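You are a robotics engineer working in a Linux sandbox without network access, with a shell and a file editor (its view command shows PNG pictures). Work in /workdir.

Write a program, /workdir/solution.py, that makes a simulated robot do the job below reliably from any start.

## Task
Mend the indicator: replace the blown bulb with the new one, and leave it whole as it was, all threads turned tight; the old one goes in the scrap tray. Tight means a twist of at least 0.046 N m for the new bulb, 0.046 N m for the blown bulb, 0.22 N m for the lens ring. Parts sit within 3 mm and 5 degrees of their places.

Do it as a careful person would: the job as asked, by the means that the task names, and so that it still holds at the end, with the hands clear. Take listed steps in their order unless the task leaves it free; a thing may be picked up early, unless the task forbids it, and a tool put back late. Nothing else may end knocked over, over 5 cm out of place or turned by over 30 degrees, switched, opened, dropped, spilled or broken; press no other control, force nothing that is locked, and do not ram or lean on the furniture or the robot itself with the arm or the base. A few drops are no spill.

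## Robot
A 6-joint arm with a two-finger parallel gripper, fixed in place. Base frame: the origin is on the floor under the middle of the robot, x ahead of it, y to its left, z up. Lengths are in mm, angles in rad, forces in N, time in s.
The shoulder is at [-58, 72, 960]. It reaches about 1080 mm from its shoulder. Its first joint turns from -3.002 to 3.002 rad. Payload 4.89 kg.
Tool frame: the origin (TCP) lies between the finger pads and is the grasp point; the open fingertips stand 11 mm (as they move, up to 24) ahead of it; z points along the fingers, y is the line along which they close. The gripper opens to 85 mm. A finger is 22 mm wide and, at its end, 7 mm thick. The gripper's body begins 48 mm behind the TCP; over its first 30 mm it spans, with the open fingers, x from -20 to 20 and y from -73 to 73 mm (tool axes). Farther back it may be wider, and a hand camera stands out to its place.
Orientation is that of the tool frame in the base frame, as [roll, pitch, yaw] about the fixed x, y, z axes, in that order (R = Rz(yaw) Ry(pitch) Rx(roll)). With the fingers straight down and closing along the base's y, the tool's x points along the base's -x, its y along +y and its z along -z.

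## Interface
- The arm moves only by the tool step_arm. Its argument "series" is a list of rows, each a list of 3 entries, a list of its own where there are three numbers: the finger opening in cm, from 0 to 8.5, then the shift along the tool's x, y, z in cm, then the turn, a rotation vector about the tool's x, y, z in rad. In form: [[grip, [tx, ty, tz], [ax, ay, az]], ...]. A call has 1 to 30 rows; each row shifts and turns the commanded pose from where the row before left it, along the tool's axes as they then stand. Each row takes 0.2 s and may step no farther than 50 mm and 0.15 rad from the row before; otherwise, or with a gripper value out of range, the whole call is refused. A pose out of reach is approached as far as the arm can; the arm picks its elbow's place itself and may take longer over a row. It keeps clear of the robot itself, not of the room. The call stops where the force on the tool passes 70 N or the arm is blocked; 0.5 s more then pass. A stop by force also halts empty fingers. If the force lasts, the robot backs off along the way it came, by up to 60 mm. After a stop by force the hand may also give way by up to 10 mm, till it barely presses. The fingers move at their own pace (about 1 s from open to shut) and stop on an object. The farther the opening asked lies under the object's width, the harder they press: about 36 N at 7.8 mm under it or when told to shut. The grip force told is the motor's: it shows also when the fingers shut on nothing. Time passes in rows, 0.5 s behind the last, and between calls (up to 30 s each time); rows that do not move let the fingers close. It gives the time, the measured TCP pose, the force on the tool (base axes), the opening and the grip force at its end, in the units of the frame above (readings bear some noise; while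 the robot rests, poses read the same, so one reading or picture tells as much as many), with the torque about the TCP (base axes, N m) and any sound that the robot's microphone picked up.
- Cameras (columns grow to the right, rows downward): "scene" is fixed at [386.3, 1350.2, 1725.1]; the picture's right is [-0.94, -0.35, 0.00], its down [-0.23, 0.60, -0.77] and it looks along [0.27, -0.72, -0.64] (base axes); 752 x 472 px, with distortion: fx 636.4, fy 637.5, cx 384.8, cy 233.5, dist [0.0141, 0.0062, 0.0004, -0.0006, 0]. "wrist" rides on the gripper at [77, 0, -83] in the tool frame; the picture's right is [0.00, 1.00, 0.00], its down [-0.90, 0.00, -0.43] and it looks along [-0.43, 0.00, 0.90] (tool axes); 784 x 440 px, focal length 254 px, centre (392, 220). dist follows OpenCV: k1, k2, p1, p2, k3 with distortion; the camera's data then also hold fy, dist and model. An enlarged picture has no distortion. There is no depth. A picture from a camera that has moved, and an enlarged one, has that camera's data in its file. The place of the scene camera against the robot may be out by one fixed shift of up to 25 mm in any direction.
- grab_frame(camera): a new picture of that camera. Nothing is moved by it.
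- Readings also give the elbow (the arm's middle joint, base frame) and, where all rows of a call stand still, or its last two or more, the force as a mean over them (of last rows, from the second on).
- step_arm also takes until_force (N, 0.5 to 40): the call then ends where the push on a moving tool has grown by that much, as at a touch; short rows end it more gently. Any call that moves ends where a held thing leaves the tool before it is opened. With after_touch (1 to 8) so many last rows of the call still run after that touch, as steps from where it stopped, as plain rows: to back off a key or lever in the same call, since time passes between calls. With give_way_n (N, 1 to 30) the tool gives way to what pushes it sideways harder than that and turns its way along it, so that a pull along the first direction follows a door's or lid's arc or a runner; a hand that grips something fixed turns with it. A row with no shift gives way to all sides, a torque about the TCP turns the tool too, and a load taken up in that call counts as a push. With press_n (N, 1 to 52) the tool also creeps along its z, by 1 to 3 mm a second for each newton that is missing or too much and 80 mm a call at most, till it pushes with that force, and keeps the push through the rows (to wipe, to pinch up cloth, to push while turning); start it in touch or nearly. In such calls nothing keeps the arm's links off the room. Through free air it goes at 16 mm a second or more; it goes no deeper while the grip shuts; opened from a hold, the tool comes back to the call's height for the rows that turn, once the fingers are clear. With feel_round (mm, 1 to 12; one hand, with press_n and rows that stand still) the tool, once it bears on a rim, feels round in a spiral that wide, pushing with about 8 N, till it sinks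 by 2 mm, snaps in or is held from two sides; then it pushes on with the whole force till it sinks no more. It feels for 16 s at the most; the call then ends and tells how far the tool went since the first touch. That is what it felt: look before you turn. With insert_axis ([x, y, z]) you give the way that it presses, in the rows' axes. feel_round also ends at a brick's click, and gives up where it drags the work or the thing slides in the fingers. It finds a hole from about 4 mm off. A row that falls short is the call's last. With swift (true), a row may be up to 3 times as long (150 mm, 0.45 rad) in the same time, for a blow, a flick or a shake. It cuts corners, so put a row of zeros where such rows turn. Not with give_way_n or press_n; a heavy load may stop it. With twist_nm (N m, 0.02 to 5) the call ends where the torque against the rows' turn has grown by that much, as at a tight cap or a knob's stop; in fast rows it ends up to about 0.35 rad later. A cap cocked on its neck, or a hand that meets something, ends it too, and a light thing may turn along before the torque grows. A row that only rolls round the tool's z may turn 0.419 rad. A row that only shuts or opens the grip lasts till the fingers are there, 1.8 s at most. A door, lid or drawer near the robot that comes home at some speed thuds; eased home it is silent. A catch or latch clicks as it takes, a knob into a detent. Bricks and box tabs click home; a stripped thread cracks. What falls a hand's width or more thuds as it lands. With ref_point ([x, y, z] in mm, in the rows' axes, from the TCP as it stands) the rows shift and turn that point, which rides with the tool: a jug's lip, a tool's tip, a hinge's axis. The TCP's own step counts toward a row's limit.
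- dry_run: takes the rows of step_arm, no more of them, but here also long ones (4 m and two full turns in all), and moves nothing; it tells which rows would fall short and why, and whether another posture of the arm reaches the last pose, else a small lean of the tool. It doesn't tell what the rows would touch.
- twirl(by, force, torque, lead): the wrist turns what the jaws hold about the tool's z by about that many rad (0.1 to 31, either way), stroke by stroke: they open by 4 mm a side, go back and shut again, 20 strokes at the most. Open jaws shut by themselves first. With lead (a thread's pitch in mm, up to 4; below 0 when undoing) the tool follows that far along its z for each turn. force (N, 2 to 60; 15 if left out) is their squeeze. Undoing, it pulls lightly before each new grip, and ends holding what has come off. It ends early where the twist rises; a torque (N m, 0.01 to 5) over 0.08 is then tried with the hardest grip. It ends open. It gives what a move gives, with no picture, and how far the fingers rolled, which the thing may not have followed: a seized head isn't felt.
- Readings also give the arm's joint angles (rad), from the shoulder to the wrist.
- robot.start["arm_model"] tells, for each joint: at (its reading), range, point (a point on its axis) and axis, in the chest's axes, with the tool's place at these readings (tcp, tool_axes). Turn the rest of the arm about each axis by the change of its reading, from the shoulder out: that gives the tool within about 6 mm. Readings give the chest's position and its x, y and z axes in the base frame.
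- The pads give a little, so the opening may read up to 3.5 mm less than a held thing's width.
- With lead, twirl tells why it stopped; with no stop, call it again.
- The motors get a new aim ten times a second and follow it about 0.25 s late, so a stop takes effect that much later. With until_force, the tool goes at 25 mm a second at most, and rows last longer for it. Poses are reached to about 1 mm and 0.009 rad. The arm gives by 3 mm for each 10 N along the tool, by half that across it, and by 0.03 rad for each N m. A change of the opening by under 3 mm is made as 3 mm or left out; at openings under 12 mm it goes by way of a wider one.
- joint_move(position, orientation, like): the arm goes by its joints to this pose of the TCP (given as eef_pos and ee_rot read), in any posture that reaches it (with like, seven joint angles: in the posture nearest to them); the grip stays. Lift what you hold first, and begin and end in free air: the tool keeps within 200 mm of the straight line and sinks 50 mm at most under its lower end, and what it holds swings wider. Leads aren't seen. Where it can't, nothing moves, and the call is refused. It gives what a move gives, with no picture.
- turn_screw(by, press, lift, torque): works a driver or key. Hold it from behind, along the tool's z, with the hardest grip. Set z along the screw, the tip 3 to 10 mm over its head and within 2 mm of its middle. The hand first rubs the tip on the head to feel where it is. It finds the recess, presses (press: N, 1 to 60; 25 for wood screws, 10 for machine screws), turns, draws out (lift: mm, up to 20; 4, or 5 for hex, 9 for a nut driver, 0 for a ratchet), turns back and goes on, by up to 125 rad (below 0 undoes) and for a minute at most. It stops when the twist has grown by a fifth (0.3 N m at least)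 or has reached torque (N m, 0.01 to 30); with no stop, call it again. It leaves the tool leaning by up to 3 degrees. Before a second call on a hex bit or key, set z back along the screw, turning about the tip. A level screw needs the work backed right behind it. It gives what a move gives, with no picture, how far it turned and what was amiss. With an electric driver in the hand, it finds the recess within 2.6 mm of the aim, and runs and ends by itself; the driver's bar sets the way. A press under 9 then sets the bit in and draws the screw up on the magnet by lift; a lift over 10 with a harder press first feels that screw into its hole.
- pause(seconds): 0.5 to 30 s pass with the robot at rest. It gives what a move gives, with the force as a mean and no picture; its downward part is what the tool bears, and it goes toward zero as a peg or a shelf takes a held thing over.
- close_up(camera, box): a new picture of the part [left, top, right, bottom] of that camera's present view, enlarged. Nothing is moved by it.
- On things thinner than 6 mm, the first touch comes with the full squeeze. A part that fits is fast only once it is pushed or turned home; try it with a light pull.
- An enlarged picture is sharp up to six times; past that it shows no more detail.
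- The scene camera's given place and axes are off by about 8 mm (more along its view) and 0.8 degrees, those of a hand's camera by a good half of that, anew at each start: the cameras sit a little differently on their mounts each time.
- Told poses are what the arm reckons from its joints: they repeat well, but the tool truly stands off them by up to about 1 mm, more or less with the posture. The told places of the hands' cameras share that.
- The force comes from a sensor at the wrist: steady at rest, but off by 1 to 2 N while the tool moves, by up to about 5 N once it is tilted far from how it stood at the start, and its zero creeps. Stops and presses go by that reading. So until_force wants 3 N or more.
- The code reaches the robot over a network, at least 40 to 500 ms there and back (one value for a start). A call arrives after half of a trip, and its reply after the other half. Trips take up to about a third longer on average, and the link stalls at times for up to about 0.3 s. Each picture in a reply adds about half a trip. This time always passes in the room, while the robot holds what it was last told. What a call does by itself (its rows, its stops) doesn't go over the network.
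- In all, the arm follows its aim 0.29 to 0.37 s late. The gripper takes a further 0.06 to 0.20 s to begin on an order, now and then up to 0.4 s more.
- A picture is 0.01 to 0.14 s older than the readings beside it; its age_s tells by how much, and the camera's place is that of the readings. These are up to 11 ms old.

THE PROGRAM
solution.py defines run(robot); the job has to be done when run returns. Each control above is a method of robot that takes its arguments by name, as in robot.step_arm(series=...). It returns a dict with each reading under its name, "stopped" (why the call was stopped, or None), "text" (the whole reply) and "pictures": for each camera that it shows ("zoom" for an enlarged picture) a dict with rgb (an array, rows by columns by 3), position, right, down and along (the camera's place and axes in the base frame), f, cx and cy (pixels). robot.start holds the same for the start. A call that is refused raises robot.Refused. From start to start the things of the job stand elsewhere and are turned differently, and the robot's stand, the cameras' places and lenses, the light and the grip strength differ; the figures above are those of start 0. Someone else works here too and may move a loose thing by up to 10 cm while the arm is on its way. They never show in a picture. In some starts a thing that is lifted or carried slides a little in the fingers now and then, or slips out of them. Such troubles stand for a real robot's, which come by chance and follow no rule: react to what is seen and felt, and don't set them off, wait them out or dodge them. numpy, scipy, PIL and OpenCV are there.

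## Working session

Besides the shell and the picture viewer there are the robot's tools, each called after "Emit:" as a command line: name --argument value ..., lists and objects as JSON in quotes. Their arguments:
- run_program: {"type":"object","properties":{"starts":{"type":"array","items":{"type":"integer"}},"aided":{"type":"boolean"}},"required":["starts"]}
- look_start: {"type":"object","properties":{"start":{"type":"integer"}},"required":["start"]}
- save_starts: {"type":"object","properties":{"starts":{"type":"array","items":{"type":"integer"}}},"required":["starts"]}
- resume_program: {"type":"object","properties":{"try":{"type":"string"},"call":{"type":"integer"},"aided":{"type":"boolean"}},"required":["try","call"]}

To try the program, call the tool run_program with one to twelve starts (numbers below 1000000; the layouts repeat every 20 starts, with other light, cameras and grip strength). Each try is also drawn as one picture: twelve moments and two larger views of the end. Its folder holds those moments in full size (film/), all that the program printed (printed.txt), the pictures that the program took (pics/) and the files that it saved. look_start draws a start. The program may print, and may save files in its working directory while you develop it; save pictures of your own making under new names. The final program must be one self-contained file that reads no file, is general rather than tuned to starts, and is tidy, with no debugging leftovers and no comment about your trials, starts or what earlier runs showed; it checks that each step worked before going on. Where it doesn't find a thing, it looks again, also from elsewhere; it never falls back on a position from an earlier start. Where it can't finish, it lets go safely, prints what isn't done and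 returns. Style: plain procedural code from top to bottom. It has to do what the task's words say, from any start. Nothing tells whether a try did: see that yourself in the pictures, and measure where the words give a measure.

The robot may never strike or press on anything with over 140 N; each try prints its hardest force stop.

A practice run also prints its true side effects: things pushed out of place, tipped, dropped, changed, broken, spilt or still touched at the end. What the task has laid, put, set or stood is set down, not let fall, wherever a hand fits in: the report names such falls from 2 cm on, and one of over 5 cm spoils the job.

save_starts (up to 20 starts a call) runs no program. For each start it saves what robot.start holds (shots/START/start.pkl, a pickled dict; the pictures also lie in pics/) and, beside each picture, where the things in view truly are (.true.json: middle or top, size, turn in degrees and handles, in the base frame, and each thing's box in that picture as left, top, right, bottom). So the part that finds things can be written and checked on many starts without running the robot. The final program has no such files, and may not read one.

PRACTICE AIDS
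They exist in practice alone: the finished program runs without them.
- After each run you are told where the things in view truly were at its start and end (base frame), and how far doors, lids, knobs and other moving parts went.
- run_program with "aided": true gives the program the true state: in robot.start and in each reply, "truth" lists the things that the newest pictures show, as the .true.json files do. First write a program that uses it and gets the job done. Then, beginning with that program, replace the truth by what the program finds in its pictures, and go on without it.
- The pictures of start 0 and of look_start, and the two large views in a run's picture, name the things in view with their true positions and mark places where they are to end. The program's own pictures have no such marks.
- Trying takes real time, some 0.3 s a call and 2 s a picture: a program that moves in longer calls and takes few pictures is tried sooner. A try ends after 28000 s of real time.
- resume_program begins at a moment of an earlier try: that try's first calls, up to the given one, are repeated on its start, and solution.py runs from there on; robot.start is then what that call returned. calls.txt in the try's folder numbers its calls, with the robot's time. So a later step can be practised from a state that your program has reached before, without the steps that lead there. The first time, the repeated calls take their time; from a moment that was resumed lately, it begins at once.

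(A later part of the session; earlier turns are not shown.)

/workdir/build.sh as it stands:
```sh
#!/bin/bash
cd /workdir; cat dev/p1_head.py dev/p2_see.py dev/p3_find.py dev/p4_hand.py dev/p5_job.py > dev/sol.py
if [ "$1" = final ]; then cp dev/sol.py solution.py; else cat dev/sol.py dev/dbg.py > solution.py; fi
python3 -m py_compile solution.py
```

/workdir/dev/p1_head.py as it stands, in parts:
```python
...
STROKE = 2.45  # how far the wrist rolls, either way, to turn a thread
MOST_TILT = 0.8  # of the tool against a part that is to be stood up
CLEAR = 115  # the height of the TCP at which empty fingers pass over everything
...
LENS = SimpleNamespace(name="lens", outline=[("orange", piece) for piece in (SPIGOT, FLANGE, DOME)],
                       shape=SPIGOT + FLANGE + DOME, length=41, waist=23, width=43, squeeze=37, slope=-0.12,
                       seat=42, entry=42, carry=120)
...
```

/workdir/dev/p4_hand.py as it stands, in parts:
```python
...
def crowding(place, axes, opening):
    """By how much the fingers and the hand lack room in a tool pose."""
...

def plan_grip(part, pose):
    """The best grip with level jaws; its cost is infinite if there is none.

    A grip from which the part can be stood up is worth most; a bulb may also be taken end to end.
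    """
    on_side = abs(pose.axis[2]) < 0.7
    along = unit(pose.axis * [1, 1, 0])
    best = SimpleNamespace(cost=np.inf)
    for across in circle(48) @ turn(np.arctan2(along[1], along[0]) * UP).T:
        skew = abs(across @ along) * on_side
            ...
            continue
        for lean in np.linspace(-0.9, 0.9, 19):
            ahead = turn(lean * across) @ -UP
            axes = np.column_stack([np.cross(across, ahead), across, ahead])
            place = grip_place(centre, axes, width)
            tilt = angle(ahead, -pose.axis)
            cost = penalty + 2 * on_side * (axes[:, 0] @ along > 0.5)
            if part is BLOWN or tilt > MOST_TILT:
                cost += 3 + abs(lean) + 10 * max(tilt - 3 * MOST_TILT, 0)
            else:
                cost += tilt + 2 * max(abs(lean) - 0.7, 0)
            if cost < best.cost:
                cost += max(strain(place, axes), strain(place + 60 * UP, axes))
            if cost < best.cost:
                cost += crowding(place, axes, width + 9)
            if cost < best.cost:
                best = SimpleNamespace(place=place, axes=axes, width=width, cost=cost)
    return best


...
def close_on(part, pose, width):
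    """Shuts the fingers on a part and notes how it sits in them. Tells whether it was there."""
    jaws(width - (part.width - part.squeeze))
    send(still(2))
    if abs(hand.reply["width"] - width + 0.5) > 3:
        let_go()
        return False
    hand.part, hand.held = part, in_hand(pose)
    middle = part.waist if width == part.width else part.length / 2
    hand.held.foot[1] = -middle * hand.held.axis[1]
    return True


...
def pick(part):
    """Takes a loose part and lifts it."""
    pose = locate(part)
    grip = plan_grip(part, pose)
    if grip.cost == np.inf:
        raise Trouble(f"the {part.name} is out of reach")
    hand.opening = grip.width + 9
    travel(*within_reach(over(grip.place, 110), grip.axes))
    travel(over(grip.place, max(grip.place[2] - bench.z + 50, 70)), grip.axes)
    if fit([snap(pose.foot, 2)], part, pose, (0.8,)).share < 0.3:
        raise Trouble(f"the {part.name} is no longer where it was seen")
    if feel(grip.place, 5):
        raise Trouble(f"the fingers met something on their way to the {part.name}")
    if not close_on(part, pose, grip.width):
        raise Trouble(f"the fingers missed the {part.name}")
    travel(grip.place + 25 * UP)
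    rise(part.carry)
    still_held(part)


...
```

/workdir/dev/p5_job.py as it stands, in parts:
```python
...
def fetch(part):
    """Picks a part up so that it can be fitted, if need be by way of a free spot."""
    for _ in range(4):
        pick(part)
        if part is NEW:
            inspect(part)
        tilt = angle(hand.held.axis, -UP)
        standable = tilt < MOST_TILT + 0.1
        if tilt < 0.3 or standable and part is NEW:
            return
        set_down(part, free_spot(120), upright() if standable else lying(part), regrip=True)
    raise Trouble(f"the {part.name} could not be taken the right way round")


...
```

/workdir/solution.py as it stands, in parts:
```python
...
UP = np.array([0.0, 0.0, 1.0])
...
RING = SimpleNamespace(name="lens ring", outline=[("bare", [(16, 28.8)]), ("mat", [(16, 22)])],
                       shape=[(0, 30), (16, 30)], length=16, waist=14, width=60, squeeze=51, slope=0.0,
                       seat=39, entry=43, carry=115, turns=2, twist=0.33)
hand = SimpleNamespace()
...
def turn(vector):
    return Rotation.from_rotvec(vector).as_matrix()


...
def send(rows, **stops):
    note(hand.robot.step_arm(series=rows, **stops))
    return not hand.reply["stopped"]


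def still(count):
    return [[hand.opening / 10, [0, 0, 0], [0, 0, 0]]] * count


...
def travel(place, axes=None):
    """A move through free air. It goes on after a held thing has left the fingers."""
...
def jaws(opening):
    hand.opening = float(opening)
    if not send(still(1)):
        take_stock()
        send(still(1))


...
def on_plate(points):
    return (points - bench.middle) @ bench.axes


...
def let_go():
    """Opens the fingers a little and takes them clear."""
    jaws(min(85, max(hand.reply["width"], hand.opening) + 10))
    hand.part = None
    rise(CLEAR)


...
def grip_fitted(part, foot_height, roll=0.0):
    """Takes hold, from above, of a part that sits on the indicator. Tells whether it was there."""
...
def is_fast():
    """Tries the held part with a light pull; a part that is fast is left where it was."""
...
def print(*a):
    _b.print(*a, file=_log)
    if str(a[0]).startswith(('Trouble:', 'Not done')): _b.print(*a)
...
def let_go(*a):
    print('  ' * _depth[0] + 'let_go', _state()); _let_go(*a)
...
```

```bash
cd /workdir && python3 dev/sm.py 029 | cut -c1-400
```

```text
029_start200 R-2 L-0 B-1 i0.99 N-0 i0.99 N+1>1 [0.26t 0.23] L+0>0 seat0.90 R+0>0 [2.01t 0.66]
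029_start201 R+0 L+0 B-0 i0.99 N-0 i0.98 N+1>1 [0.25t 0.26] <<the lens is no longer where it was seen>> L-0>-0 seat0.93 R+0>0 [2.01t 0.58]
029_start202 R+0 L+0 B+0 i0.99 N+15>1 [0.23t 0.22] L-0>-0 seat0.87 R+0>0 [2.01t 0.70]
029_start203 R+1 L-0 B-1 i0.96 N-0 i0.98 N+1>1 [0.25t 0.27] L-0>-0 seat0.91 R+0>0 [2.01t 0.36]
029_start204 R+0 L+0 B-1 i0.96 N+1>1 [0.26t 0.28] L+0>0 seat0.93 R+1>1 [2.01t 0.53]
029_start205 R+0 L+0 B-1 i0.99 N-0 i0.98 N+1>1 [0.25t 0.29] L-0>-0 seat0.91 R+0>0 [2.01t 0.85]
029_start206 R-0 L-0 B-2 i0.97 N-0 i0.99 N+1>1 [0.26t 0.23] L-0>-0 seat0.94 <<the lens ring is no longer where it was seen>> R+0>0 [2.01t 0.58]
029_start207 R-2 L+0 B-1 i0.97 N+2>2 [0.25t 0.21] L+1>1 seat0.95 R+6>6 [2.01t 0.38]
029_start208 R+0 L+0 B-1 i0.97 N+14>1 [0.26t 0.28] L-0>-0 seat0.90 R+0>0 [2.01t 0.49]
029_start209 R+0 L-0 B-1 i0.99 N+2 i0.98 N+1>1 [0.25t 0.26] L+1>1 seat0.92 R+1>1 [2.02t 0.50]
029_start210 R-0 L+0 B-1 i0.97 N+14>1 [0.26t 0.26] L+0>0 seat0.93 R+1>1 [2.01t 0.94]
029_start211 R-0 L+0 B-1 i0.98 N+14>1 [0.26t 0.27] L+0>0 seat0.93 R+1>1 [2.01t 0.49]
```

```bash
cd /workdir && cat > dev/x_strip.py <<'EOF'

_st = screw_tight
def screw_tight(part):
    _st(part)
    grip_fitted(part, part.seat, -0.5)
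    g0 = hand.reply['gripper_force']
    jaws(part.width - 25 if part is RING else 15); send(still(3))
    out = []
    for k in range(16):
        travel(hand.aim, hand.aim_axes @ turn(0.04 * UP)); out.append('%.0f' % (100 * hand.reply['torque'][2]))
    _b.print(part.name, 'grip', g0, hand.reply['gripper_force'], ' '.join(out), 'fast', is_fast())
    let_go()
EOF
./build.sh && cat dev/x_strip.py >> solution.py
```

```text
(no output)
```

Emit:
run_program --starts '[210,205,213,214]' --aided true

```text
start 210: the program ran to its end; ended at 595 s after 263 calls; force stops 0; side effects: none; picture: runs/030_start210/film.png
truly, at the start (base frame, mm): indicator lens middle [750.0, 300.0, 802.0], turned -90.0 degrees; new bulb middle [683.0, 423.0, 751.0], turned 173.0 degrees; lens ring middle [750.0, 300.0, 787.0], turned -90.0 degrees; scrap tray top [770.0, 60.0, 744.0], turned -90.0 degrees; spare holder middle [760.0, 490.0, 754.0], turned -90.0 degrees; scrap tray middle [770.0, 60.0, 757.0], turned -90.0 degrees
truly, at the end (base frame, mm): indicator lens middle [750.0, 300.0, 802.0], turned -90.0 degrees; lens ring middle [750.0, 300.0, 787.0], turned -109.0 degrees; blown bulb middle [768.0, 66.0, 754.0], turned -135.0 degrees; scrap tray top [770.0, 60.0, 744.0], turned -90.0 degrees; leaflet middle [980.0, 360.0, 873.0], turned -93.0 degrees; spare holder middle [760.0, 490.0, 754.0], turned -90.0 degrees; scrap tray middle [770.0, 60.0, 757.0], turned -90.0 degrees
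new bulb grip 17.0 42.4 37 37 40 49 60 74 72 64 56 51 48 43 41 43 57 63 fast True
lens ring grip 43.9 43.5 62 102 71 65 62 53 63 85 93 97 77 72 53 41 71 93 fast True

start 205: the program ran to its end; ended at 684 s after 312 calls; force stops 0; side effects: none; picture: runs/030_start205/film.png
truly, at the start (base frame, mm): indicator lens middle [250.0, 750.0, 802.0], turned 0.0 degrees; new bulb middle [-16.0, 812.0, 751.0], turned -6.0 degrees; lens ring middle [250.0, 750.0, 787.0], turned 0.0 degrees; scrap tray top [490.0, 770.0, 744.0], turned 0.0 degrees
truly, at the end (base frame, mm): indicator lens middle [250.0, 750.0, 802.0], turned -75.0 degrees; lens ring middle [250.0, 750.0, 787.0], turned -92.0 degrees; blown bulb middle [489.0, 774.0, 755.0], turned -93.0 degrees; scrap tray top [490.0, 770.0, 744.0], turned 0.0 degrees; spare holder middle [60.0, 760.0, 754.0], turned 0.0 degrees; leaflet middle [192.0, 1010.0, 873.0], turned -3.0 degrees; scrap tray middle [490.0, 770.0, 757.0], turned 0.0 degrees
new bulb grip 17.4 35.4 45 58 62 59 52 51 39 41 38 39 46 53 56 51 42 38 fast True
lens ring grip 35.8 35.7 87 59 56 45 27 42 60 75 94 73 53 58 49 40 45 65 fast True

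start 213: the program ran to its end; ended at 579 s after 263 calls; force stops 0; side effects: none; picture: runs/030_start213/film.png
truly, at the start (base frame, mm): indicator lens middle [700.0, 350.0, 802.0], turned -90.0 degrees; new bulb middle [813.0, 430.0, 751.0], turned 57.0 degrees; lens ring middle [700.0, 350.0, 787.0], turned -90.0 degrees; scrap tray top [720.0, 110.0, 744.0], turned -90.0 degrees; scrap tray middle [720.0, 110.0, 757.0], turned -90.0 degrees
truly, at the end (base frame, mm): indicator lens middle [700.0, 350.0, 802.0], turned -90.0 degrees; lens ring middle [700.0, 350.0, 787.0], turned -125.0 degrees; blown bulb middle [717.0, 116.0, 754.0], turned -129.0 degrees; scrap tray top [720.0, 110.0, 744.0], turned -90.0 degrees; spare holder middle [710.0, 540.0, 754.0], turned -90.0 degrees; scrap tray middle [720.0, 110.0, 757.0], turned -90.0 degrees; leaflet middle [1023.0, 418.0, 873.0], turned -93.0 degrees
new bulb grip 23.3 40.8 39 37 61 68 74 58 56 52 47 44 45 50 58 62 63 45 fast True
lens ring grip 42.8 43.9 65 105 109 72 44 60 27 55 66 76 90 80 69 68 45 36 fast True

start 214: the program ran to its end; ended at 681 s after 283 calls; force stops 0; side effects: none; picture: runs/030_start214/film.png
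truly, at the start (base frame, mm): indicator lens middle [650.0, 450.0, 802.0], turned -90.0 degrees; new bulb middle [588.0, 560.0, 751.0], turned 89.0 degrees; lens ring middle [650.0, 450.0, 787.0], turned -90.0 degrees; scrap tray top [670.0, 210.0, 744.0], turned -90.0 degrees; scrap tray middle [670.0, 210.0, 757.0], turned -90.0 degrees; spare holder middle [660.0, 640.0, 754.0], turned -90.0 degrees
truly, at the end (base frame, mm): indicator lens middle [651.0, 450.0, 802.0], turned -94.0 degrees; lens ring middle [650.0, 450.0, 787.0], turned -123.0 degrees; blown bulb middle [662.0, 217.0, 755.0], turned -130.0 degrees; scrap tray top [670.0, 210.0, 744.0], turned -90.0 degrees; leaflet middle [869.0, 522.0, 873.0], turned -81.0 degrees; spare holder middle [660.0, 640.0, 754.0], turned -90.0 degrees; scrap tray middle [670.0, 210.0, 757.0], turned -90.0 degrees
new bulb grip 17.5 34.7 44 64 65 58 55 53 47 45 35 40 47 55 56 55 40 43 fast True
Trouble: the lens is no longer where it was seen
lens ring grip 35.4 35.8 18 63 71 73 41 82 72 66 54 45 53 64 68 84 48 60 fast True
```

```bash
cd /workdir && python3 dev/sm.py 030 | cut -c1-400
```

```text
030_start205 R+0 L-0 B-1 i0.94 N+1 i0.99 N+1>1 [0.26t 0.25] L+0>0 seat0.90 R+1>1 [2.01t 0.77]
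030_start210 R-0 L+7 B+0 i0.98 N+0>0 [0.25t 0.22] L-0>-0 seat0.91 R+0>0 [2.01t 0.76]
030_start213 R+0 L+0 B-1 i0.98 N+1>1 [0.25t 0.36] L+0>0 seat0.91 R+0>0 [2.01t 0.76]
030_start214 R-1 L+0 B-1 i0.99 N+1>1 [0.25t 0.29] <<the lens is no longer where it was seen>> L+0>0 seat0.94 R+24>3 [2.01t 0.61]
```

```bash
cd /workdir
cat > dev/x_drop.py <<'EOF'

import random as _r
_rng = _r.SystemRandom()
_target = _rng.choice(TARGETS)
_left = [_rng.uniform(*_target[2])]
_step = [None]
_persist = persist
def persist(step):
    _step[0] = step.__name__; return _persist(step)
_close = close_on
_gp = [None]
def close_on(*a):
    out = _close(*a); _gp[0] = hand.place; return out
_send = send
def send(rows, **stops):
    if _left[0] is not None and _step[0] == _target[0] and hand.part is _target[1] and 'twist_nm' not in stops and 'press_n' not in stops:
        for i, row in enumerate(rows):
            _left[0] -= 10 * np.linalg.norm(row[1])
            if _left[0] < 0:
                _left[0] = None
                if not _send(rows[:i + 1], **stops): return False
                w = hand.reply['width']
                _send([[min(8.5, w / 10 + 0.5), [0, 0, 0], [0, 0, 0]]]); _send(still(1))
                t = [t for t in hand.robot.r.grab_frame(camera='scene')['truth'] + hand.robot.r.grab_frame(camera='wrist')['truth'] if t['name'].endswith(hand.part.name)]
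                msg = 'INJECT %s at %s -> %s' % (_target[0], on_plate(hand.place).round(), t and (on_plate(np.array(t[0]['centre'])).round(), t[0]['tilt']))
                print(msg); _b.print(msg)
                return _send(rows[i + 1:] or still(1), **stops)
    return _send(rows, **stops)
EOF
cat > drop.sh <<'EOF'
#!/bin/bash
cd /workdir; ./build.sh; echo "TARGETS = $1" >> solution.py; cat dev/x_drop.py >> solution.py
EOF
chmod +x drop.sh; ./drop.sh "[('take_ring_off', RING, (20, 280)), ('take_lens_off', LENS, (10, 280)), ('scrap_blown_bulb', BLOWN, (20, 360)), ('fit_new_bulb', NEW, (10, 400)), ('fit_lens', LENS, (10, 280)), ('fit_ring', RING, (10, 260))]"
```

```text
(no output)
```

Emit:
run_program --starts '[222,224,227,228,230,231,233,234,235,239,242,244]' --aided true

```text
start 222: the program ran to its end; ended at 567 s after 241 calls; force stops 0; side effects: none; picture: runs/031_start222/film.png
truly, at the start (base frame, mm): indicator lens middle [750.0, 350.0, 802.0], turned -90.0 degrees; new bulb middle [644.0, 376.0, 750.0], turned 25.0 degrees; lens ring middle [750.0, 350.0, 787.0], turned -90.0 degrees; scrap tray top [770.0, 110.0, 744.0], turned -90.0 degrees; scrap tray middle [770.0, 110.0, 757.0], turned -90.0 degrees
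truly, at the end (base frame, mm): indicator lens middle [750.0, 350.0, 802.0], turned -105.0 degrees; lens ring middle [750.0, 350.0, 787.0], turned -142.0 degrees; blown bulb middle [771.0, 113.0, 754.0], turned -134.0 degrees; scrap tray top [770.0, 110.0, 744.0], turned -90.0 degrees; spare holder middle [760.0, 540.0, 754.0], turned -90.0 degrees; scrap tray middle [770.0, 110.0, 757.0], turned -90.0 degrees; leaflet middle [1056.0, 363.0, 873.0], turned -87.0 degrees
INJECT fit_ring at [-78. -43. 115.] -> (array([-86., -43.,   9.]), 0)
Trouble: the lens ring slipped out of the fingers

start 224: the program ran to its end; ended at 607 s after 266 calls; force stops 0; side effects: none; picture: runs/031_start224/film.png
truly, at the start (base frame, mm): indicator lens middle [700.0, 450.0, 802.0], turned -90.0 degrees; new bulb middle [603.0, 571.0, 751.0], turned 175.0 degrees; lens ring middle [700.0, 450.0, 787.0], turned -90.0 degrees; scrap tray top [720.0, 210.0, 744.0], turned -90.0 degrees
truly, at the end (base frame, mm): indicator lens middle [700.0, 450.0, 802.0], turned -60.0 degrees; lens ring middle [700.0, 450.0, 787.0], turned -132.0 degrees; blown bulb middle [723.0, 211.0, 754.0], turned -141.0 degrees; scrap tray top [720.0, 210.0, 744.0], turned -90.0 degrees; spare holder middle [710.0, 640.0, 754.0], turned -90.0 degrees; leaflet middle [952.0, 376.0, 873.0], turned -72.0 degrees; scrap tray middle [720.0, 210.0, 757.0], turned -90.0 degrees
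Trouble: the lens ring is no longer where it was seen
INJECT fit_ring at [-91.  31. 115.] -> (array([-90.,  30.,   9.]), 0)
Trouble: the lens ring slipped out of the fingers

start 227: the program ran to its end; ended at 644 s after 270 calls; force stops 0; side effects: none; picture: runs/031_start227/film.png
truly, at the start (base frame, mm): indicator lens middle [650.0, 500.0, 802.0], turned -90.0 degrees; new bulb middle [557.0, 482.0, 751.0], turned -66.0 degrees; lens ring middle [650.0, 500.0, 787.0], turned -90.0 degrees; scrap tray top [670.0, 260.0, 744.0], turned -90.0 degrees
truly, at the end (base frame, mm): indicator lens middle [650.0, 500.0, 802.0], turned -90.0 degrees; lens ring middle [650.0, 500.0, 787.0], turned -133.0 degrees; blown bulb middle [671.0, 251.0, 754.0], turned -163.0 degrees; scrap tray top [670.0, 260.0, 744.0], turned -90.0 degrees; spare holder middle [660.0, 690.0, 754.0], turned -90.0 degrees; scrap tray middle [670.0, 260.0, 757.0], turned -90.0 degrees; leaflet middle [947.0, 370.0, 873.0], turned -82.0 degrees
INJECT scrap_blown_bulb at [  6. -62. 101.] -> (array([-25., -88.,  11.]), 81)
Trouble: the blown bulb slipped out of the fingers
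Trouble: the lens ring is no longer where it was seen

start 228: the program ran to its end; ended at 550 s after 224 calls; force stops 0; side effects: none; picture: runs/031_start228/film.png
truly, at the start (base frame, mm): indicator lens middle [650.0, 300.0, 802.0], turned -90.0 degrees; new bulb middle [568.0, 402.0, 751.0], turned 14.0 degrees; lens ring middle [650.0, 300.0, 787.0], turned -90.0 degrees; scrap tray top [670.0, 60.0, 744.0], turned -90.0 degrees
truly, at the end (base frame, mm): indicator lens middle [651.0, 300.0, 802.0], turned -90.0 degrees; lens ring middle [650.0, 300.0, 787.0], turned -106.0 degrees; blown bulb middle [671.0, 65.0, 755.0], turned -138.0 degrees; scrap tray top [670.0, 60.0, 744.0], turned -90.0 degrees; spare holder middle [660.0, 490.0, 754.0], turned -90.0 degrees; leaflet middle [931.0, 295.0, 873.0], turned -75.0 degrees; scrap tray middle [670.0, 60.0, 757.0], turned -90.0 degrees
INJECT take_ring_off at [-130.    1.   80.] -> (array([-136.,   -1.,    8.]), 0)
Trouble: the lens ring slipped out of the fingers

start 230: the program ran to its end; ended at 571 s after 236 calls; force stops 0; side effects: none; picture: runs/031_start230/film.png
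truly, at the start (base frame, mm): indicator lens middle [750.0, 300.0, 802.0], turned -90.0 degrees; new bulb middle [683.0, 423.0, 751.0], turned 173.0 degrees; lens ring middle [750.0, 300.0, 787.0], turned -90.0 degrees; scrap tray top [770.0, 60.0, 744.0], turned -90.0 degrees; scrap tray middle [770.0, 60.0, 757.0], turned -90.0 degrees
truly, at the end (base frame, mm): indicator lens middle [750.0, 300.0, 802.0], turned -103.0 degrees; lens ring middle [750.0, 300.0, 787.0], turned -119.0 degrees; blown bulb middle [774.0, 63.0, 755.0], turned -136.0 degrees; scrap tray top [770.0, 60.0, 744.0], turned -90.0 degrees; leaflet middle [980.0, 360.0, 873.0], turned -93.0 degrees; spare holder middle [760.0, 490.0, 754.0], turned -90.0 degrees; scrap tray middle [770.0, 60.0, 757.0], turned -90.0 degrees
INJECT fit_lens at [ -81. -130.   59.] -> (array([ -81., -130.,   21.]), 0)
Trouble: the lens slipped out of the fingers

start 231: the program ran to its end; ended at 555 s after 247 calls; force stops 0; side effects: none; picture: runs/031_start231/film.png
truly, at the start (base frame, mm): indicator lens middle [700.0, 400.0, 802.0], turned -90.0 degrees; new bulb middle [627.0, 587.0, 751.0], turned 131.0 degrees; lens ring middle [700.0, 400.0, 787.0], turned -90.0 degrees; scrap tray top [720.0, 160.0, 744.0], turned -90.0 degrees
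truly, at the end (base frame, mm): indicator lens middle [700.0, 400.0, 802.0], turned -120.0 degrees; lens ring middle [700.0, 400.0, 787.0], turned -121.0 degrees; blown bulb middle [716.0, 165.0, 754.0], turned -125.0 degrees; scrap tray top [720.0, 160.0, 744.0], turned -90.0 degrees; spare holder middle [710.0, 590.0, 754.0], turned -90.0 degrees; scrap tray middle [720.0, 160.0, 757.0], turned -90.0 degrees; leaflet middle [997.0, 289.0, 873.0], turned -80.0 degrees
INJECT fit_new_bulb at [-75. 168.  76.] -> (array([-72., 178.,  12.]), 81)
Trouble: the new bulb slipped out of the fingers

start 233: the program ran to its end; ended at 1361 s after 613 calls; force stops 0; side effects: none; picture: runs/031_start233/film.png
truly, at the start (base frame, mm): indicator lens middle [700.0, 350.0, 802.0], turned -90.0 degrees; new bulb middle [813.0, 430.0, 751.0], turned 57.0 degrees; lens ring middle [700.0, 350.0, 787.0], turned -90.0 degrees; scrap tray top [720.0, 110.0, 744.0], turned -90.0 degrees
truly, at the end (base frame, mm): indicator lens middle [700.0, 350.0, 802.0], turned 133.0 degrees; lens ring middle [700.0, 350.0, 787.0], turned -115.0 degrees; blown bulb middle [716.0, 117.0, 754.0], turned -131.0 degrees; scrap tray top [720.0, 110.0, 744.0], turned -90.0 degrees; spare holder middle [710.0, 540.0, 754.0], turned -90.0 degrees; scrap tray middle [720.0, 110.0, 757.0], turned -90.0 degrees; leaflet middle [1023.0, 418.0, 873.0], turned -93.0 degrees
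INJECT take_lens_off at [-48. -78. 120.] -> (array([ -80., -147.,   23.]), 98)
Trouble: the lens slipped out of the fingers
Trouble: the lens could not be taken the right way round
Trouble: the fingers missed the lens
Trouble: the lens could not be taken the right way round
Trouble: the lens could not be taken the right way round

start 234: the program ran to its end; ended at 622 s after 253 calls; force stops 0; side effects: none; picture: runs/031_start234/film.png
truly, at the start (base frame, mm): indicator lens middle [650.0, 450.0, 802.0], turned -90.0 degrees; new bulb middle [588.0, 560.0, 751.0], turned 89.0 degrees; lens ring middle [650.0, 450.0, 787.0], turned -90.0 degrees; scrap tray top [670.0, 210.0, 744.0], turned -90.0 degrees; spare holder middle [660.0, 640.0, 754.0], turned -90.0 degrees
truly, at the end (base frame, mm): indicator lens middle [650.0, 450.0, 802.0], turned -106.0 degrees; lens ring middle [650.0, 450.0, 787.0], turned -119.0 degrees; blown bulb middle [665.0, 215.0, 754.0], turned -128.0 degrees; scrap tray top [670.0, 210.0, 744.0], turned -90.0 degrees; leaflet middle [869.0, 522.0, 873.0], turned -81.0 degrees; spare holder middle [660.0, 640.0, 754.0], turned -90.0 degrees; scrap tray middle [670.0, 210.0, 757.0], turned -90.0 degrees
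INJECT take_lens_off at [ -80. -129.   59.] -> (array([ -81., -129.,   21.]), 0)
Trouble: the lens slipped out of the fingers
Trouble: the lens ring is no longer where it was seen

start 235: the program ran to its end; ended at 631 s after 279 calls; force stops 0; side effects: none; picture: runs/031_start235/film.png
truly, at the start (base frame, mm): indicator lens middle [700.0, 300.0, 802.0], turned -90.0 degrees; new bulb middle [656.0, 570.0, 751.0], turned -84.0 degrees; lens ring middle [700.0, 300.0, 787.0], turned -90.0 degrees; scrap tray top [720.0, 60.0, 744.0], turned -90.0 degrees
truly, at the end (base frame, mm): indicator lens middle [700.0, 300.0, 802.0], turned -107.0 degrees; lens ring middle [700.0, 300.0, 787.0], turned -119.0 degrees; blown bulb middle [717.0, 63.0, 754.0], turned -131.0 degrees; scrap tray top [720.0, 60.0, 744.0], turned -90.0 degrees; spare holder middle [710.0, 490.0, 754.0], turned -90.0 degrees; scrap tray middle [720.0, 60.0, 757.0], turned -90.0 degrees; leaflet middle [986.0, 404.0, 873.0], turned -91.0 degrees
INJECT fit_new_bulb at [-104.  169.  100.] -> (array([-34., 172.,  11.]), 82)
Trouble: the new bulb slipped out of the fingers
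Trouble: the lens is no longer where it was seen

start 239: the program ran to its end; ended at 726 s after 332 calls; force stops 0; side effects: none; picture: runs/031_start239/film.png
truly, at the start (base frame, mm): indicator lens middle [700.0, 300.0, 802.0], turned -90.0 degrees; new bulb middle [632.0, 378.0, 750.0], turned 98.0 degrees; lens ring middle [700.0, 300.0, 787.0], turned -90.0 degrees; scrap tray top [720.0, 60.0, 744.0], turned -90.0 degrees
truly, at the end (base frame, mm): indicator lens middle [700.0, 300.0, 802.0], turned -119.0 degrees; lens ring middle [700.0, 300.0, 787.0], turned -120.0 degrees; blown bulb middle [718.0, 64.0, 754.0], turned -131.0 degrees; scrap tray top [720.0, 60.0, 744.0], turned -90.0 degrees; spare holder middle [710.0, 490.0, 754.0], turned -90.0 degrees; leaflet middle [970.0, 304.0, 873.0], turned -97.0 degrees; scrap tray middle [720.0, 60.0, 757.0], turned -90.0 degrees
INJECT fit_lens at [-22. -22. 120.] -> (array([-327.,   25.,   23.]), 98)
Trouble: the lens slipped out of the fingers
Trouble: the lens could not be taken the right way round

start 242: the program ran to its end; ended at 583 s after 247 calls; force stops 0; side effects: none; picture: runs/031_start242/film.png
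truly, at the start (base frame, mm): indicator lens middle [750.0, 350.0, 802.0], turned -90.0 degrees; new bulb middle [644.0, 376.0, 750.0], turned 25.0 degrees; lens ring middle [750.0, 350.0, 787.0], turned -90.0 degrees; scrap tray top [770.0, 110.0, 744.0], turned -90.0 degrees
truly, at the end (base frame, mm): indicator lens middle [750.0, 350.0, 802.0], turned -105.0 degrees; lens ring middle [750.0, 350.0, 787.0], turned -137.0 degrees; blown bulb middle [770.0, 116.0, 754.0], turned -133.0 degrees; scrap tray top [770.0, 110.0, 744.0], turned -90.0 degrees; spare holder middle [760.0, 540.0, 754.0], turned -90.0 degrees; scrap tray middle [770.0, 110.0, 757.0], turned -90.0 degrees; leaflet middle [1056.0, 362.0, 873.0], turned -87.0 degrees
INJECT fit_new_bulb at [-149.    9.  100.] -> (array([-112.,    6.,   10.]), 82)
Trouble: the new bulb slipped out of the fingers

start 244: the program ran to its end; ended at 527 s after 244 calls; force stops 0; side effects: none; picture: runs/031_start244/film.png
truly, at the start (base frame, mm): indicator lens middle [700.0, 450.0, 802.0], turned -90.0 degrees; new bulb middle [603.0, 571.0, 751.0], turned 175.0 degrees; lens ring middle [700.0, 450.0, 787.0], turned -90.0 degrees; scrap tray top [720.0, 210.0, 744.0], turned -90.0 degrees; scrap tray middle [720.0, 210.0, 757.0], turned -90.0 degrees
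truly, at the end (base frame, mm): 
INJECT fit_lens at [-30. -49. 120.] -> (array([-70., -87.,  21.]), 180)
Trouble: the lens slipped out of the fingers
Trouble: the fingers missed the lens
Trouble: the fingers missed the lens
Trouble: the fingers missed the lens
Trouble: the fingers missed the lens
Trouble: the fingers missed the lens
Not done: fit lens, fit ring
```

```bash
cd /workdir && grep -A26 'INJECT' runs/031_start244/log.txt | cut -c1-200; echo ======; grep -A50 'INJECT' runs/031_start239/log.txt | cut -c1-200
```

```text
INJECT fit_lens at [-30. -49. 120.] -> (array([-70., -87.,  21.]), 180)
  !! lower the lens slipped out of the fingers #144 @[700.5 449.7 859.2] t324 w37.1 F[ 0.1 -0.6 -0.8] T0.02
  !! offer the lens slipped out of the fingers #144 @[700.5 449.7 859.2] t324 w37.1 F[ 0.1 -0.6 -0.8] T0.02
  !! fit_lens the lens slipped out of the fingers #144 @[700.5 449.7 859.2] t324 w37.1 F[ 0.1 -0.6 -0.8] T0.02
Trouble: the lens slipped out of the fingers
> clear_hand
  let_go #144 @[700.5 449.7 859.2] t324 w37.1 F[ 0.1 -0.6 -0.8] T0.02
clear_hand -> None #145 @[700.5 449.8 859.1] t325 w47.5 F[-0.1 -0.6 -0.6] T0.02
> fit_lens 1
   seated? P([630.6 362.6 780.2] [ 0.008  0.003 -1.   ] q0.99) [-0.1  0.  -0. ]
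  locate lens -> P([630.6 362.6 780.2] [ 0.008  0.003 -1.   ] q0.99) #154 @[631.1 361.2 861.8] t343 w85.3 F[-0.8  0.2 -0.4] T0.03
     truth lens err [ 0.8 -0.3 -1.3] tilt 179.5 vs 180
  plan_grip G([630.4 354.7 765. ], z[ 0.03  0.72 -0.7 ]x[0.03 0.7  0.72], 43, 3.99)
  check #158 q0.98
  let_go #161 @[630.5 354.5 765.5] t360 w49.3 F[ 1.1 -0.8  0.3] T0.10
  close_on lens -> False #163 @[630.7 354.5 855.2] t363 w60.1 F[ 0.7 -1.   0. ] T0.02
  !! fit_lens the fingers missed the lens #163 @[630.7 354.5 855.2] t363 w60.1 F[ 0.7 -1.   0. ] T0.02
Trouble: the fingers missed the lens
> clear_hand
  let_go #163 @[630.7 354.5 855.2] t363 w60.1 F[ 0.7 -1.   0. ] T0.02
clear_hand -> None #164 @[630.7 354.5 855.2] t364 w69.8 F[ 0.8 -1.1 -0.1] T0.03
> fit_lens 2
   seated? P([631.1 362.7 780.4] [-0.002  0.003 -1.   ] q0.99) [-0. -0. -0.]
  locate lens -> P([631.1 362.7 780.4] [-0.002  0.003 -1.   ] q0.99) #173 @[631.3 361.7 861.9] t383 w85.0 F[-0.1  0.6 -0.5] T0.02
  plan_grip G([630.5 354.9 765.1], z[ 0.06  0.71 -0.7 ]x[0.06 0.69 0.72], 43, 3.99)
  check #177 q0.98
  let_go #180 @[630.8 354.9 765.7] t400 w49.3 F[ 0.6 -0.7  0.4] T0.05
======
INJECT fit_lens at [-22. -22. 120.] -> (array([-327.,   25.,   23.]), 98)
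  !! lower the lens slipped out of the fingers #138 @[699.6 299.2 859. ] t305 w36.8 F[-0.4  0.   0. ] T-0.01
  !! offer the lens slipped out of the fingers #138 @[699.6 299.2 859. ] t305 w36.8 F[-0.4  0.   0. ] T-0.01
  !! fit_lens the lens slipped out of the fingers #138 @[699.6 299.2 859. ] t305 w36.8 F[-0.4  0.   0. ] T-0.01
Trouble: the lens slipped out of the fingers
> clear_hand
  let_go #138 @[699.6 299.2 859. ] t305 w36.8 F[-0.4  0.   0. ] T-0.01
clear_hand -> None #139 @[699.6 299.1 859. ] t306 w47.2 F[0. 0. 0.] T0.00
> fit_lens 1
  locate lens -> P([362.2 354.4 766.3] [ 0.903 -0.395 -0.168] q0.93) #152 @[375.1 350.  861.8] t329 w85.1 F[-0.1  0.  -0.1] T-0.01
     truth lens err [ 0.7 -0.7 -0.1] tilt 99.7 vs 98
  plan_grip G([383.  345.3 772.8], z[ 0.  0. -1.]x[-0.92  0.4   0.  ], 43, 3.10)
  check #155 q0.99
  close_on lens -> True #158 @[383.7 345.6 772.5] t343 w42.4 F[-0.3  0.4  0. ] T-0.01
  lower lens [553.3 458.7 772.9] -> 0.34 #163 @[553.2 458.2 773.2] t356 w42.4 F[-0.1  0.4  0.2] T-0.01
  let_go #163 @[553.2 458.2 773.2] t356 w42.4 F[-0.1  0.4  0.2] T-0.01
  locate lens -> P([532.6 461.9 766.1] [ 0.959 -0.233 -0.161] q0.95) #174 @[550.1 454.6 861.7] t377 w85.1 F[-0.1 -0.1  0. ] T-0.02
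     truth lens err [ 0.2  0.1 -0.2] tilt 99.3 vs 98
  plan_grip G([554.6 456.5 772.7], z[ 0.  0. -1.]x[-0.97  0.24  0.  ], 43, 3.09)
  check #177 q0.99
  close_on lens -> True #180 @[554.4 456.1 773.2] t390 w42.9 F[-0.5  0.2  0.6] T0.00
  lower lens [552.5 441.1 773.4] -> 0.16 #185 @[552.7 441.2 773.6] t404 w42.9 F[-0.4  0.3  0.3] T-0.01
  let_go #185 @[552.7 441.2 773.6] t404 w42.9 F[-0.4  0.3  0.3] T-0.01
  locate lens -> P([533.6 430.4 767.2] [ 0.852  0.491 -0.18 ] q0.93) #196 @[548.8 441.  861.7] t424 w85.1 F[0.  0.1 0.2] T-0.01
     truth lens err [0.  0.4 0.5] tilt 100.3 vs 98
  plan_grip G([553.2 441.7 773.4], z[ 0.  0. -1.]x[-0.87 -0.5  -0.  ], 43, 3.02)
  check #199 q0.96
  close_on lens -> True #202 @[553.8 441.8 773.7] t437 w42.9 F[-0.2 -0.2  0.5] T-0.01
  lower lens [553.  441.3 773.3] -> 0.92 #207 @[552.8 441.8 774.2] t450 w42.9 F[-0.7  0.2  0.1] T-0.01
  let_go #207 @[552.8 441.8 774.2] t450 w42.9 F[-0.7  0.2  0.1] T-0.01
  locate lens -> P([534.3 430.7 764.8] [ 0.867  0.492 -0.084] q0.91) #218 @[550.3 441.2 862. ] t470 w85.1 F[-0.2  0.1 -0.2] T-0.02
     truth lens err [ 0.  -0.2  0.1] tilt 94.8 vs 98
  plan_grip G([560.  447.7 769.4], z[-0.56 -0.55 -0.62]x[-0.44 -0.44  0.78], 43, 1.89)
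  check #221 q0.95
  close_on lens -> True #224 @[559.9 447.5 769.7] t483 w43.2 F[-0.6  1.5  0.1] T0.18
  lower lens [542.5 437.7 769.6] -> 7.00 #229 @[542.1 437.6 776.6] t497 w42.9 F[ 0.3 -1.2 -1.3] T0.06
  let_go #229 @[542.1 437.6 776.6] t497 w42.9 F[ 0.3 -1.2 -1.3] T0.06
  !! fit_lens the lens could not be taken the right way round #231 @[542.4 437.8 854.2] t500 w53.1 F[ 0.  -1.2 -1.7] T0.03
Trouble: the lens could not be taken the right way round
> clear_hand
  let_go #231 @[542.4 437.8 854.2] t500 w53.1 F[ 0.  -1.2 -1.7] T0.03
clear_hand -> None #233 @[542.4 437.8 854.2] t502 w63.2 F[-0.2 -1.1 -1.6] T0.01
> fit_lens 2
  locate lens -> P([552.1 432.8 739.6] [0. 0. 1.]) #243 @[551.2 429.5 861.9] t521 w85.1 F[-0.2  0.1 -0.2] T-0.01
     truth lens err [ 0.1 -0.2  0.1] tilt 0.0 vs 0
  plan_grip G([552.1 432.8 773. ], z[ 0.  0. -1.]x[-0.87 -0.5  -0.  ], 43, 0.02)
  check #246 q0.97
  close_on lens -> True #249 @[552.3 433.1 773.5] t535 w42.9 F[-0.4  0.3  0.2] T0.00
  lower lens [700.3 299.6 815.5] -> -0.07 #255 @[700.1 299.3 815.4] t551 w42.9 F[0.3 0.2 0.2] T0.00
  offer lens -> -0.07 #255 @[700.1 299.3 815.4] t551 w42.9 F[0.3 0.2 0.2] T0.00
  let_go #255 @[700.1 299.3 815.4] t551 w42.9 F[0.3 0.2 0.2] T0.00
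```

```bash
cd /workdir && python3 - <<'EOF'
def sub(path, old, new):
    s = open(path).read()
    assert s.count(old) == 1, (path, old, s.count(old))
    open(path, 'w').write(s.replace(old, new))
sub('dev/p1_head.py', 'MOST_TILT = 0.8 ', 'MOST_TILT = 0.87 ')
p = 'dev/p4_hand.py'
sub(p, "10 * max(tilt - 3 * MOST_TILT, 0)", "10 * max(tilt - np.pi / 2 - MOST_TILT, 0)")
sub(p, "cost += crowding(place, axes, width + 9)", "cost += crowding(place, axes, span(part, width) + 9)")
sub(p, "    hand.opening = grip.width + 9\n", "    hand.opening = span(part, grip.width) + 9.0\n")
sub(p, '''    if abs(hand.reply["width"] - width + 0.5) > 3:
''', '''    if not width - 3.5 < hand.reply["width"] < span(part, width) + 2.5:
''')
sub(p, '''def plan_grip(part, pose):
''', '''def span(part, width):
    """The most that the fingers can meet when they take a part where it is so wide."""
    return max(width, *(2 * radius for _, radius in part.shape))


def plan_grip(part, pose):
''')
sub('dev/p5_job.py', "standable = tilt < MOST_TILT + 0.1", "standable = tilt < MOST_TILT + 0.08")
EOF
./drop.sh "[('take_ring_off', RING, (65, 135)), ('fit_ring', RING, (150, 235))]"
```

```text
(no output)
```

Emit:
run_program --starts '[222,224,227,228,230,231,233,234]' --aided true

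```text
start 222: the program ran to its end; ended at 900 s after 396 calls; force stops 0; side effects: none; picture: runs/032_start222/film.png
truly, at the start (base frame, mm): indicator lens middle [750.0, 350.0, 802.0], turned -90.0 degrees; new bulb middle [644.0, 376.0, 750.0], turned 25.0 degrees; lens ring middle [750.0, 350.0, 787.0], turned -90.0 degrees; scrap tray top [770.0, 110.0, 744.0], turned -90.0 degrees; scrap tray middle [770.0, 110.0, 757.0], turned -90.0 degrees
truly, at the end (base frame, mm): indicator lens middle [750.0, 349.0, 802.0], turned -105.0 degrees; lens ring middle [611.0, 329.0, 748.0], turned -101.0 degrees; blown bulb middle [771.0, 110.0, 755.0], turned -145.0 degrees; spare holder middle [760.0, 540.0, 754.0], turned -90.0 degrees; scrap tray middle [770.0, 110.0, 757.0], turned -90.0 degrees
INJECT fit_ring at [-48. -32. 115.] -> (array([-139.,  -21.,    9.]), 180)
Trouble: the lens ring slipped out of the fingers
Trouble: the lens ring was not found
Trouble: the lens ring was not found
Trouble: the lens ring was not found
Trouble: the lens ring was not found
Trouble: the lens ring was not found
Not done: fit ring

start 224: the program ran to its end; ended at 937 s after 422 calls; force stops 0; side effects: none; picture: runs/032_start224/film.png
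truly, at the start (base frame, mm): indicator lens middle [700.0, 450.0, 802.0], turned -90.0 degrees; new bulb middle [603.0, 571.0, 751.0], turned 175.0 degrees; lens ring middle [700.0, 450.0, 787.0], turned -90.0 degrees; scrap tray top [720.0, 210.0, 744.0], turned -90.0 degrees
truly, at the end (base frame, mm): indicator lens middle [701.0, 450.0, 802.0], turned -104.0 degrees; lens ring middle [597.0, 452.0, 748.0], turned -176.0 degrees; blown bulb middle [720.0, 211.0, 754.0], turned -134.0 degrees; scrap tray top [720.0, 210.0, 744.0], turned -90.0 degrees; spare holder middle [710.0, 640.0, 754.0], turned -90.0 degrees; scrap tray middle [720.0, 210.0, 757.0], turned -90.0 degrees; leaflet middle [952.0, 376.0, 873.0], turned -72.0 degrees
INJECT take_ring_off at [-38.   0. 115.] -> (array([-103.,    2.,    9.]), 180)
Trouble: the lens ring slipped out of the fingers
Trouble: the lens ring was not found
Trouble: the lens ring was not found
Trouble: the lens ring was not found
Trouble: the lens ring was not found
Trouble: the lens ring was not found
Trouble: the lens ring was not found
Not done: fit ring

start 227: the program ran to its end; ended at 1217 s after 460 calls; force stops 0; side effects: none; picture: runs/032_start227/film.png
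truly, at the start (base frame, mm): indicator lens middle [650.0, 500.0, 802.0], turned -90.0 degrees; new bulb middle [557.0, 482.0, 751.0], turned -66.0 degrees; lens ring middle [650.0, 500.0, 787.0], turned -90.0 degrees; scrap tray top [670.0, 260.0, 744.0], turned -90.0 degrees
truly, at the end (base frame, mm): 
INJECT take_ring_off at [-23.  12. 115.] -> []
Trouble: the lens ring slipped out of the fingers
Trouble: the lens ring jams before it is home
Trouble: the lens ring jams before it is home
Trouble: the lens ring jams before it is home
Trouble: the lens ring jams before it is home
Trouble: the lens ring jams before it is home
Trouble: the lens ring jams before it is home
Not done: fit ring

start 228: the program ran to its end; ended at 624 s after 244 calls; force stops 0; side effects: none; picture: runs/032_start228/film.png
truly, at the start (base frame, mm): indicator lens middle [650.0, 300.0, 802.0], turned -90.0 degrees; new bulb middle [568.0, 402.0, 751.0], turned 14.0 degrees; lens ring middle [650.0, 300.0, 787.0], turned -90.0 degrees; scrap tray top [670.0, 60.0, 744.0], turned -90.0 degrees
truly, at the end (base frame, mm): indicator lens middle [650.0, 300.0, 802.0], turned -90.0 degrees; lens ring middle [650.0, 300.0, 787.0], turned 98.0 degrees; blown bulb middle [668.0, 66.0, 754.0], turned -138.0 degrees; scrap tray top [670.0, 60.0, 744.0], turned -90.0 degrees; spare holder middle [660.0, 490.0, 754.0], turned -90.0 degrees; leaflet middle [931.0, 295.0, 873.0], turned -75.0 degrees; scrap tray middle [670.0, 60.0, 757.0], turned -90.0 degrees
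INJECT fit_ring at [  1.  -0. 115.] -> (array([-0.,  0., 51.]), 0)
Trouble: the lens ring slipped out of the fingers

start 230: the program ran to its end; ended at 618 s after 244 calls; force stops 0; side effects: none; picture: runs/032_start230/film.png
truly, at the start (base frame, mm): indicator lens middle [750.0, 300.0, 802.0], turned -90.0 degrees; new bulb middle [683.0, 423.0, 751.0], turned 173.0 degrees; lens ring middle [750.0, 300.0, 787.0], turned -90.0 degrees; scrap tray top [770.0, 60.0, 744.0], turned -90.0 degrees; scrap tray middle [770.0, 60.0, 757.0], turned -90.0 degrees
truly, at the end (base frame, mm): indicator lens middle [750.0, 300.0, 802.0], turned -93.0 degrees; lens ring middle [750.0, 300.0, 787.0], turned -5.0 degrees; blown bulb middle [769.0, 63.0, 754.0], turned -133.0 degrees; scrap tray top [770.0, 60.0, 744.0], turned -90.0 degrees; leaflet middle [980.0, 360.0, 873.0], turned -93.0 degrees; spare holder middle [760.0, 490.0, 754.0], turned -90.0 degrees; scrap tray middle [770.0, 60.0, 757.0], turned -90.0 degrees
INJECT fit_ring at [ -0.  -0. 114.] -> (array([ 0.,  1., 52.]), 0)
Trouble: the lens ring slipped out of the fingers

start 231: the program ran to its end; ended at 585 s after 248 calls; force stops 0; side effects: none; picture: runs/032_start231/film.png
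truly, at the start (base frame, mm): indicator lens middle [700.0, 400.0, 802.0], turned -90.0 degrees; new bulb middle [627.0, 587.0, 751.0], turned 131.0 degrees; lens ring middle [700.0, 400.0, 787.0], turned -90.0 degrees; scrap tray top [720.0, 160.0, 744.0], turned -90.0 degrees
truly, at the end (base frame, mm): indicator lens middle [700.0, 400.0, 802.0], turned -105.0 degrees; lens ring middle [700.0, 400.0, 787.0], turned 69.0 degrees; blown bulb middle [717.0, 166.0, 754.0], turned -131.0 degrees; scrap tray top [720.0, 160.0, 744.0], turned -90.0 degrees; spare holder middle [710.0, 590.0, 754.0], turned -90.0 degrees; scrap tray middle [720.0, 160.0, 757.0], turned -90.0 degrees; leaflet middle [997.0, 289.0, 873.0], turned -80.0 degrees
INJECT fit_ring at [ -0.   0. 115.] -> (array([-0.,  1., 52.]), 0)
Trouble: the lens ring slipped out of the fingers

start 233: the program ran to its end; ended at 991 s after 416 calls; force stops 0; side effects: none; picture: runs/032_start233/film.png
truly, at the start (base frame, mm): indicator lens middle [700.0, 350.0, 802.0], turned -90.0 degrees; new bulb middle [813.0, 430.0, 751.0], turned 57.0 degrees; lens ring middle [700.0, 350.0, 787.0], turned -90.0 degrees; scrap tray top [720.0, 110.0, 744.0], turned -90.0 degrees
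truly, at the end (base frame, mm): indicator lens middle [700.0, 349.0, 802.0], turned 130.0 degrees; lens ring middle [699.0, 349.0, 799.0], turned -20.0 degrees; blown bulb middle [721.0, 114.0, 754.0], turned -128.0 degrees; scrap tray top [720.0, 110.0, 744.0], turned -90.0 degrees; spare holder middle [710.0, 540.0, 754.0], turned -90.0 degrees; scrap tray middle [720.0, 110.0, 757.0], turned -90.0 degrees; leaflet middle [1023.0, 418.0, 873.0], turned -93.0 degrees
Trouble: the lens ring is no longer where it was seen
INJECT fit_ring at [-60.  30. 115.] -> (array([-92.,  24.,   8.]), 180)
Trouble: the lens ring slipped out of the fingers
Trouble: the lens ring jams before it is home
Trouble: the lens ring jams before it is home
Trouble: the lens ring jams before it is home
Trouble: the lens ring does not come loose
Not done: fit ring

start 234: the program ran to its end; ended at 731 s after 295 calls; force stops 0; side effects: none; picture: runs/032_start234/film.png
truly, at the start (base frame, mm): indicator lens middle [650.0, 450.0, 802.0], turned -90.0 degrees; new bulb middle [588.0, 560.0, 751.0], turned 89.0 degrees; lens ring middle [650.0, 450.0, 787.0], turned -90.0 degrees; scrap tray top [670.0, 210.0, 744.0], turned -90.0 degrees; spare holder middle [660.0, 640.0, 754.0], turned -90.0 degrees
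truly, at the end (base frame, mm): indicator lens middle [650.0, 449.0, 802.0], turned -90.0 degrees; lens ring middle [650.0, 450.0, 787.0], turned -136.0 degrees; blown bulb middle [663.0, 216.0, 754.0], turned -129.0 degrees; scrap tray top [670.0, 210.0, 744.0], turned -90.0 degrees; leaflet middle [869.0, 522.0, 873.0], turned -81.0 degrees; spare holder middle [660.0, 640.0, 754.0], turned -90.0 degrees; scrap tray middle [670.0, 210.0, 757.0], turned -90.0 degrees
Trouble: the fingers missed the lens ring
Trouble: the lens ring slipped out of the fingers
INJECT fit_ring at [-127.   79.  115.] -> (array([-128.,   78.,    8.]), 0)
Trouble: the lens ring slipped out of the fingers
```

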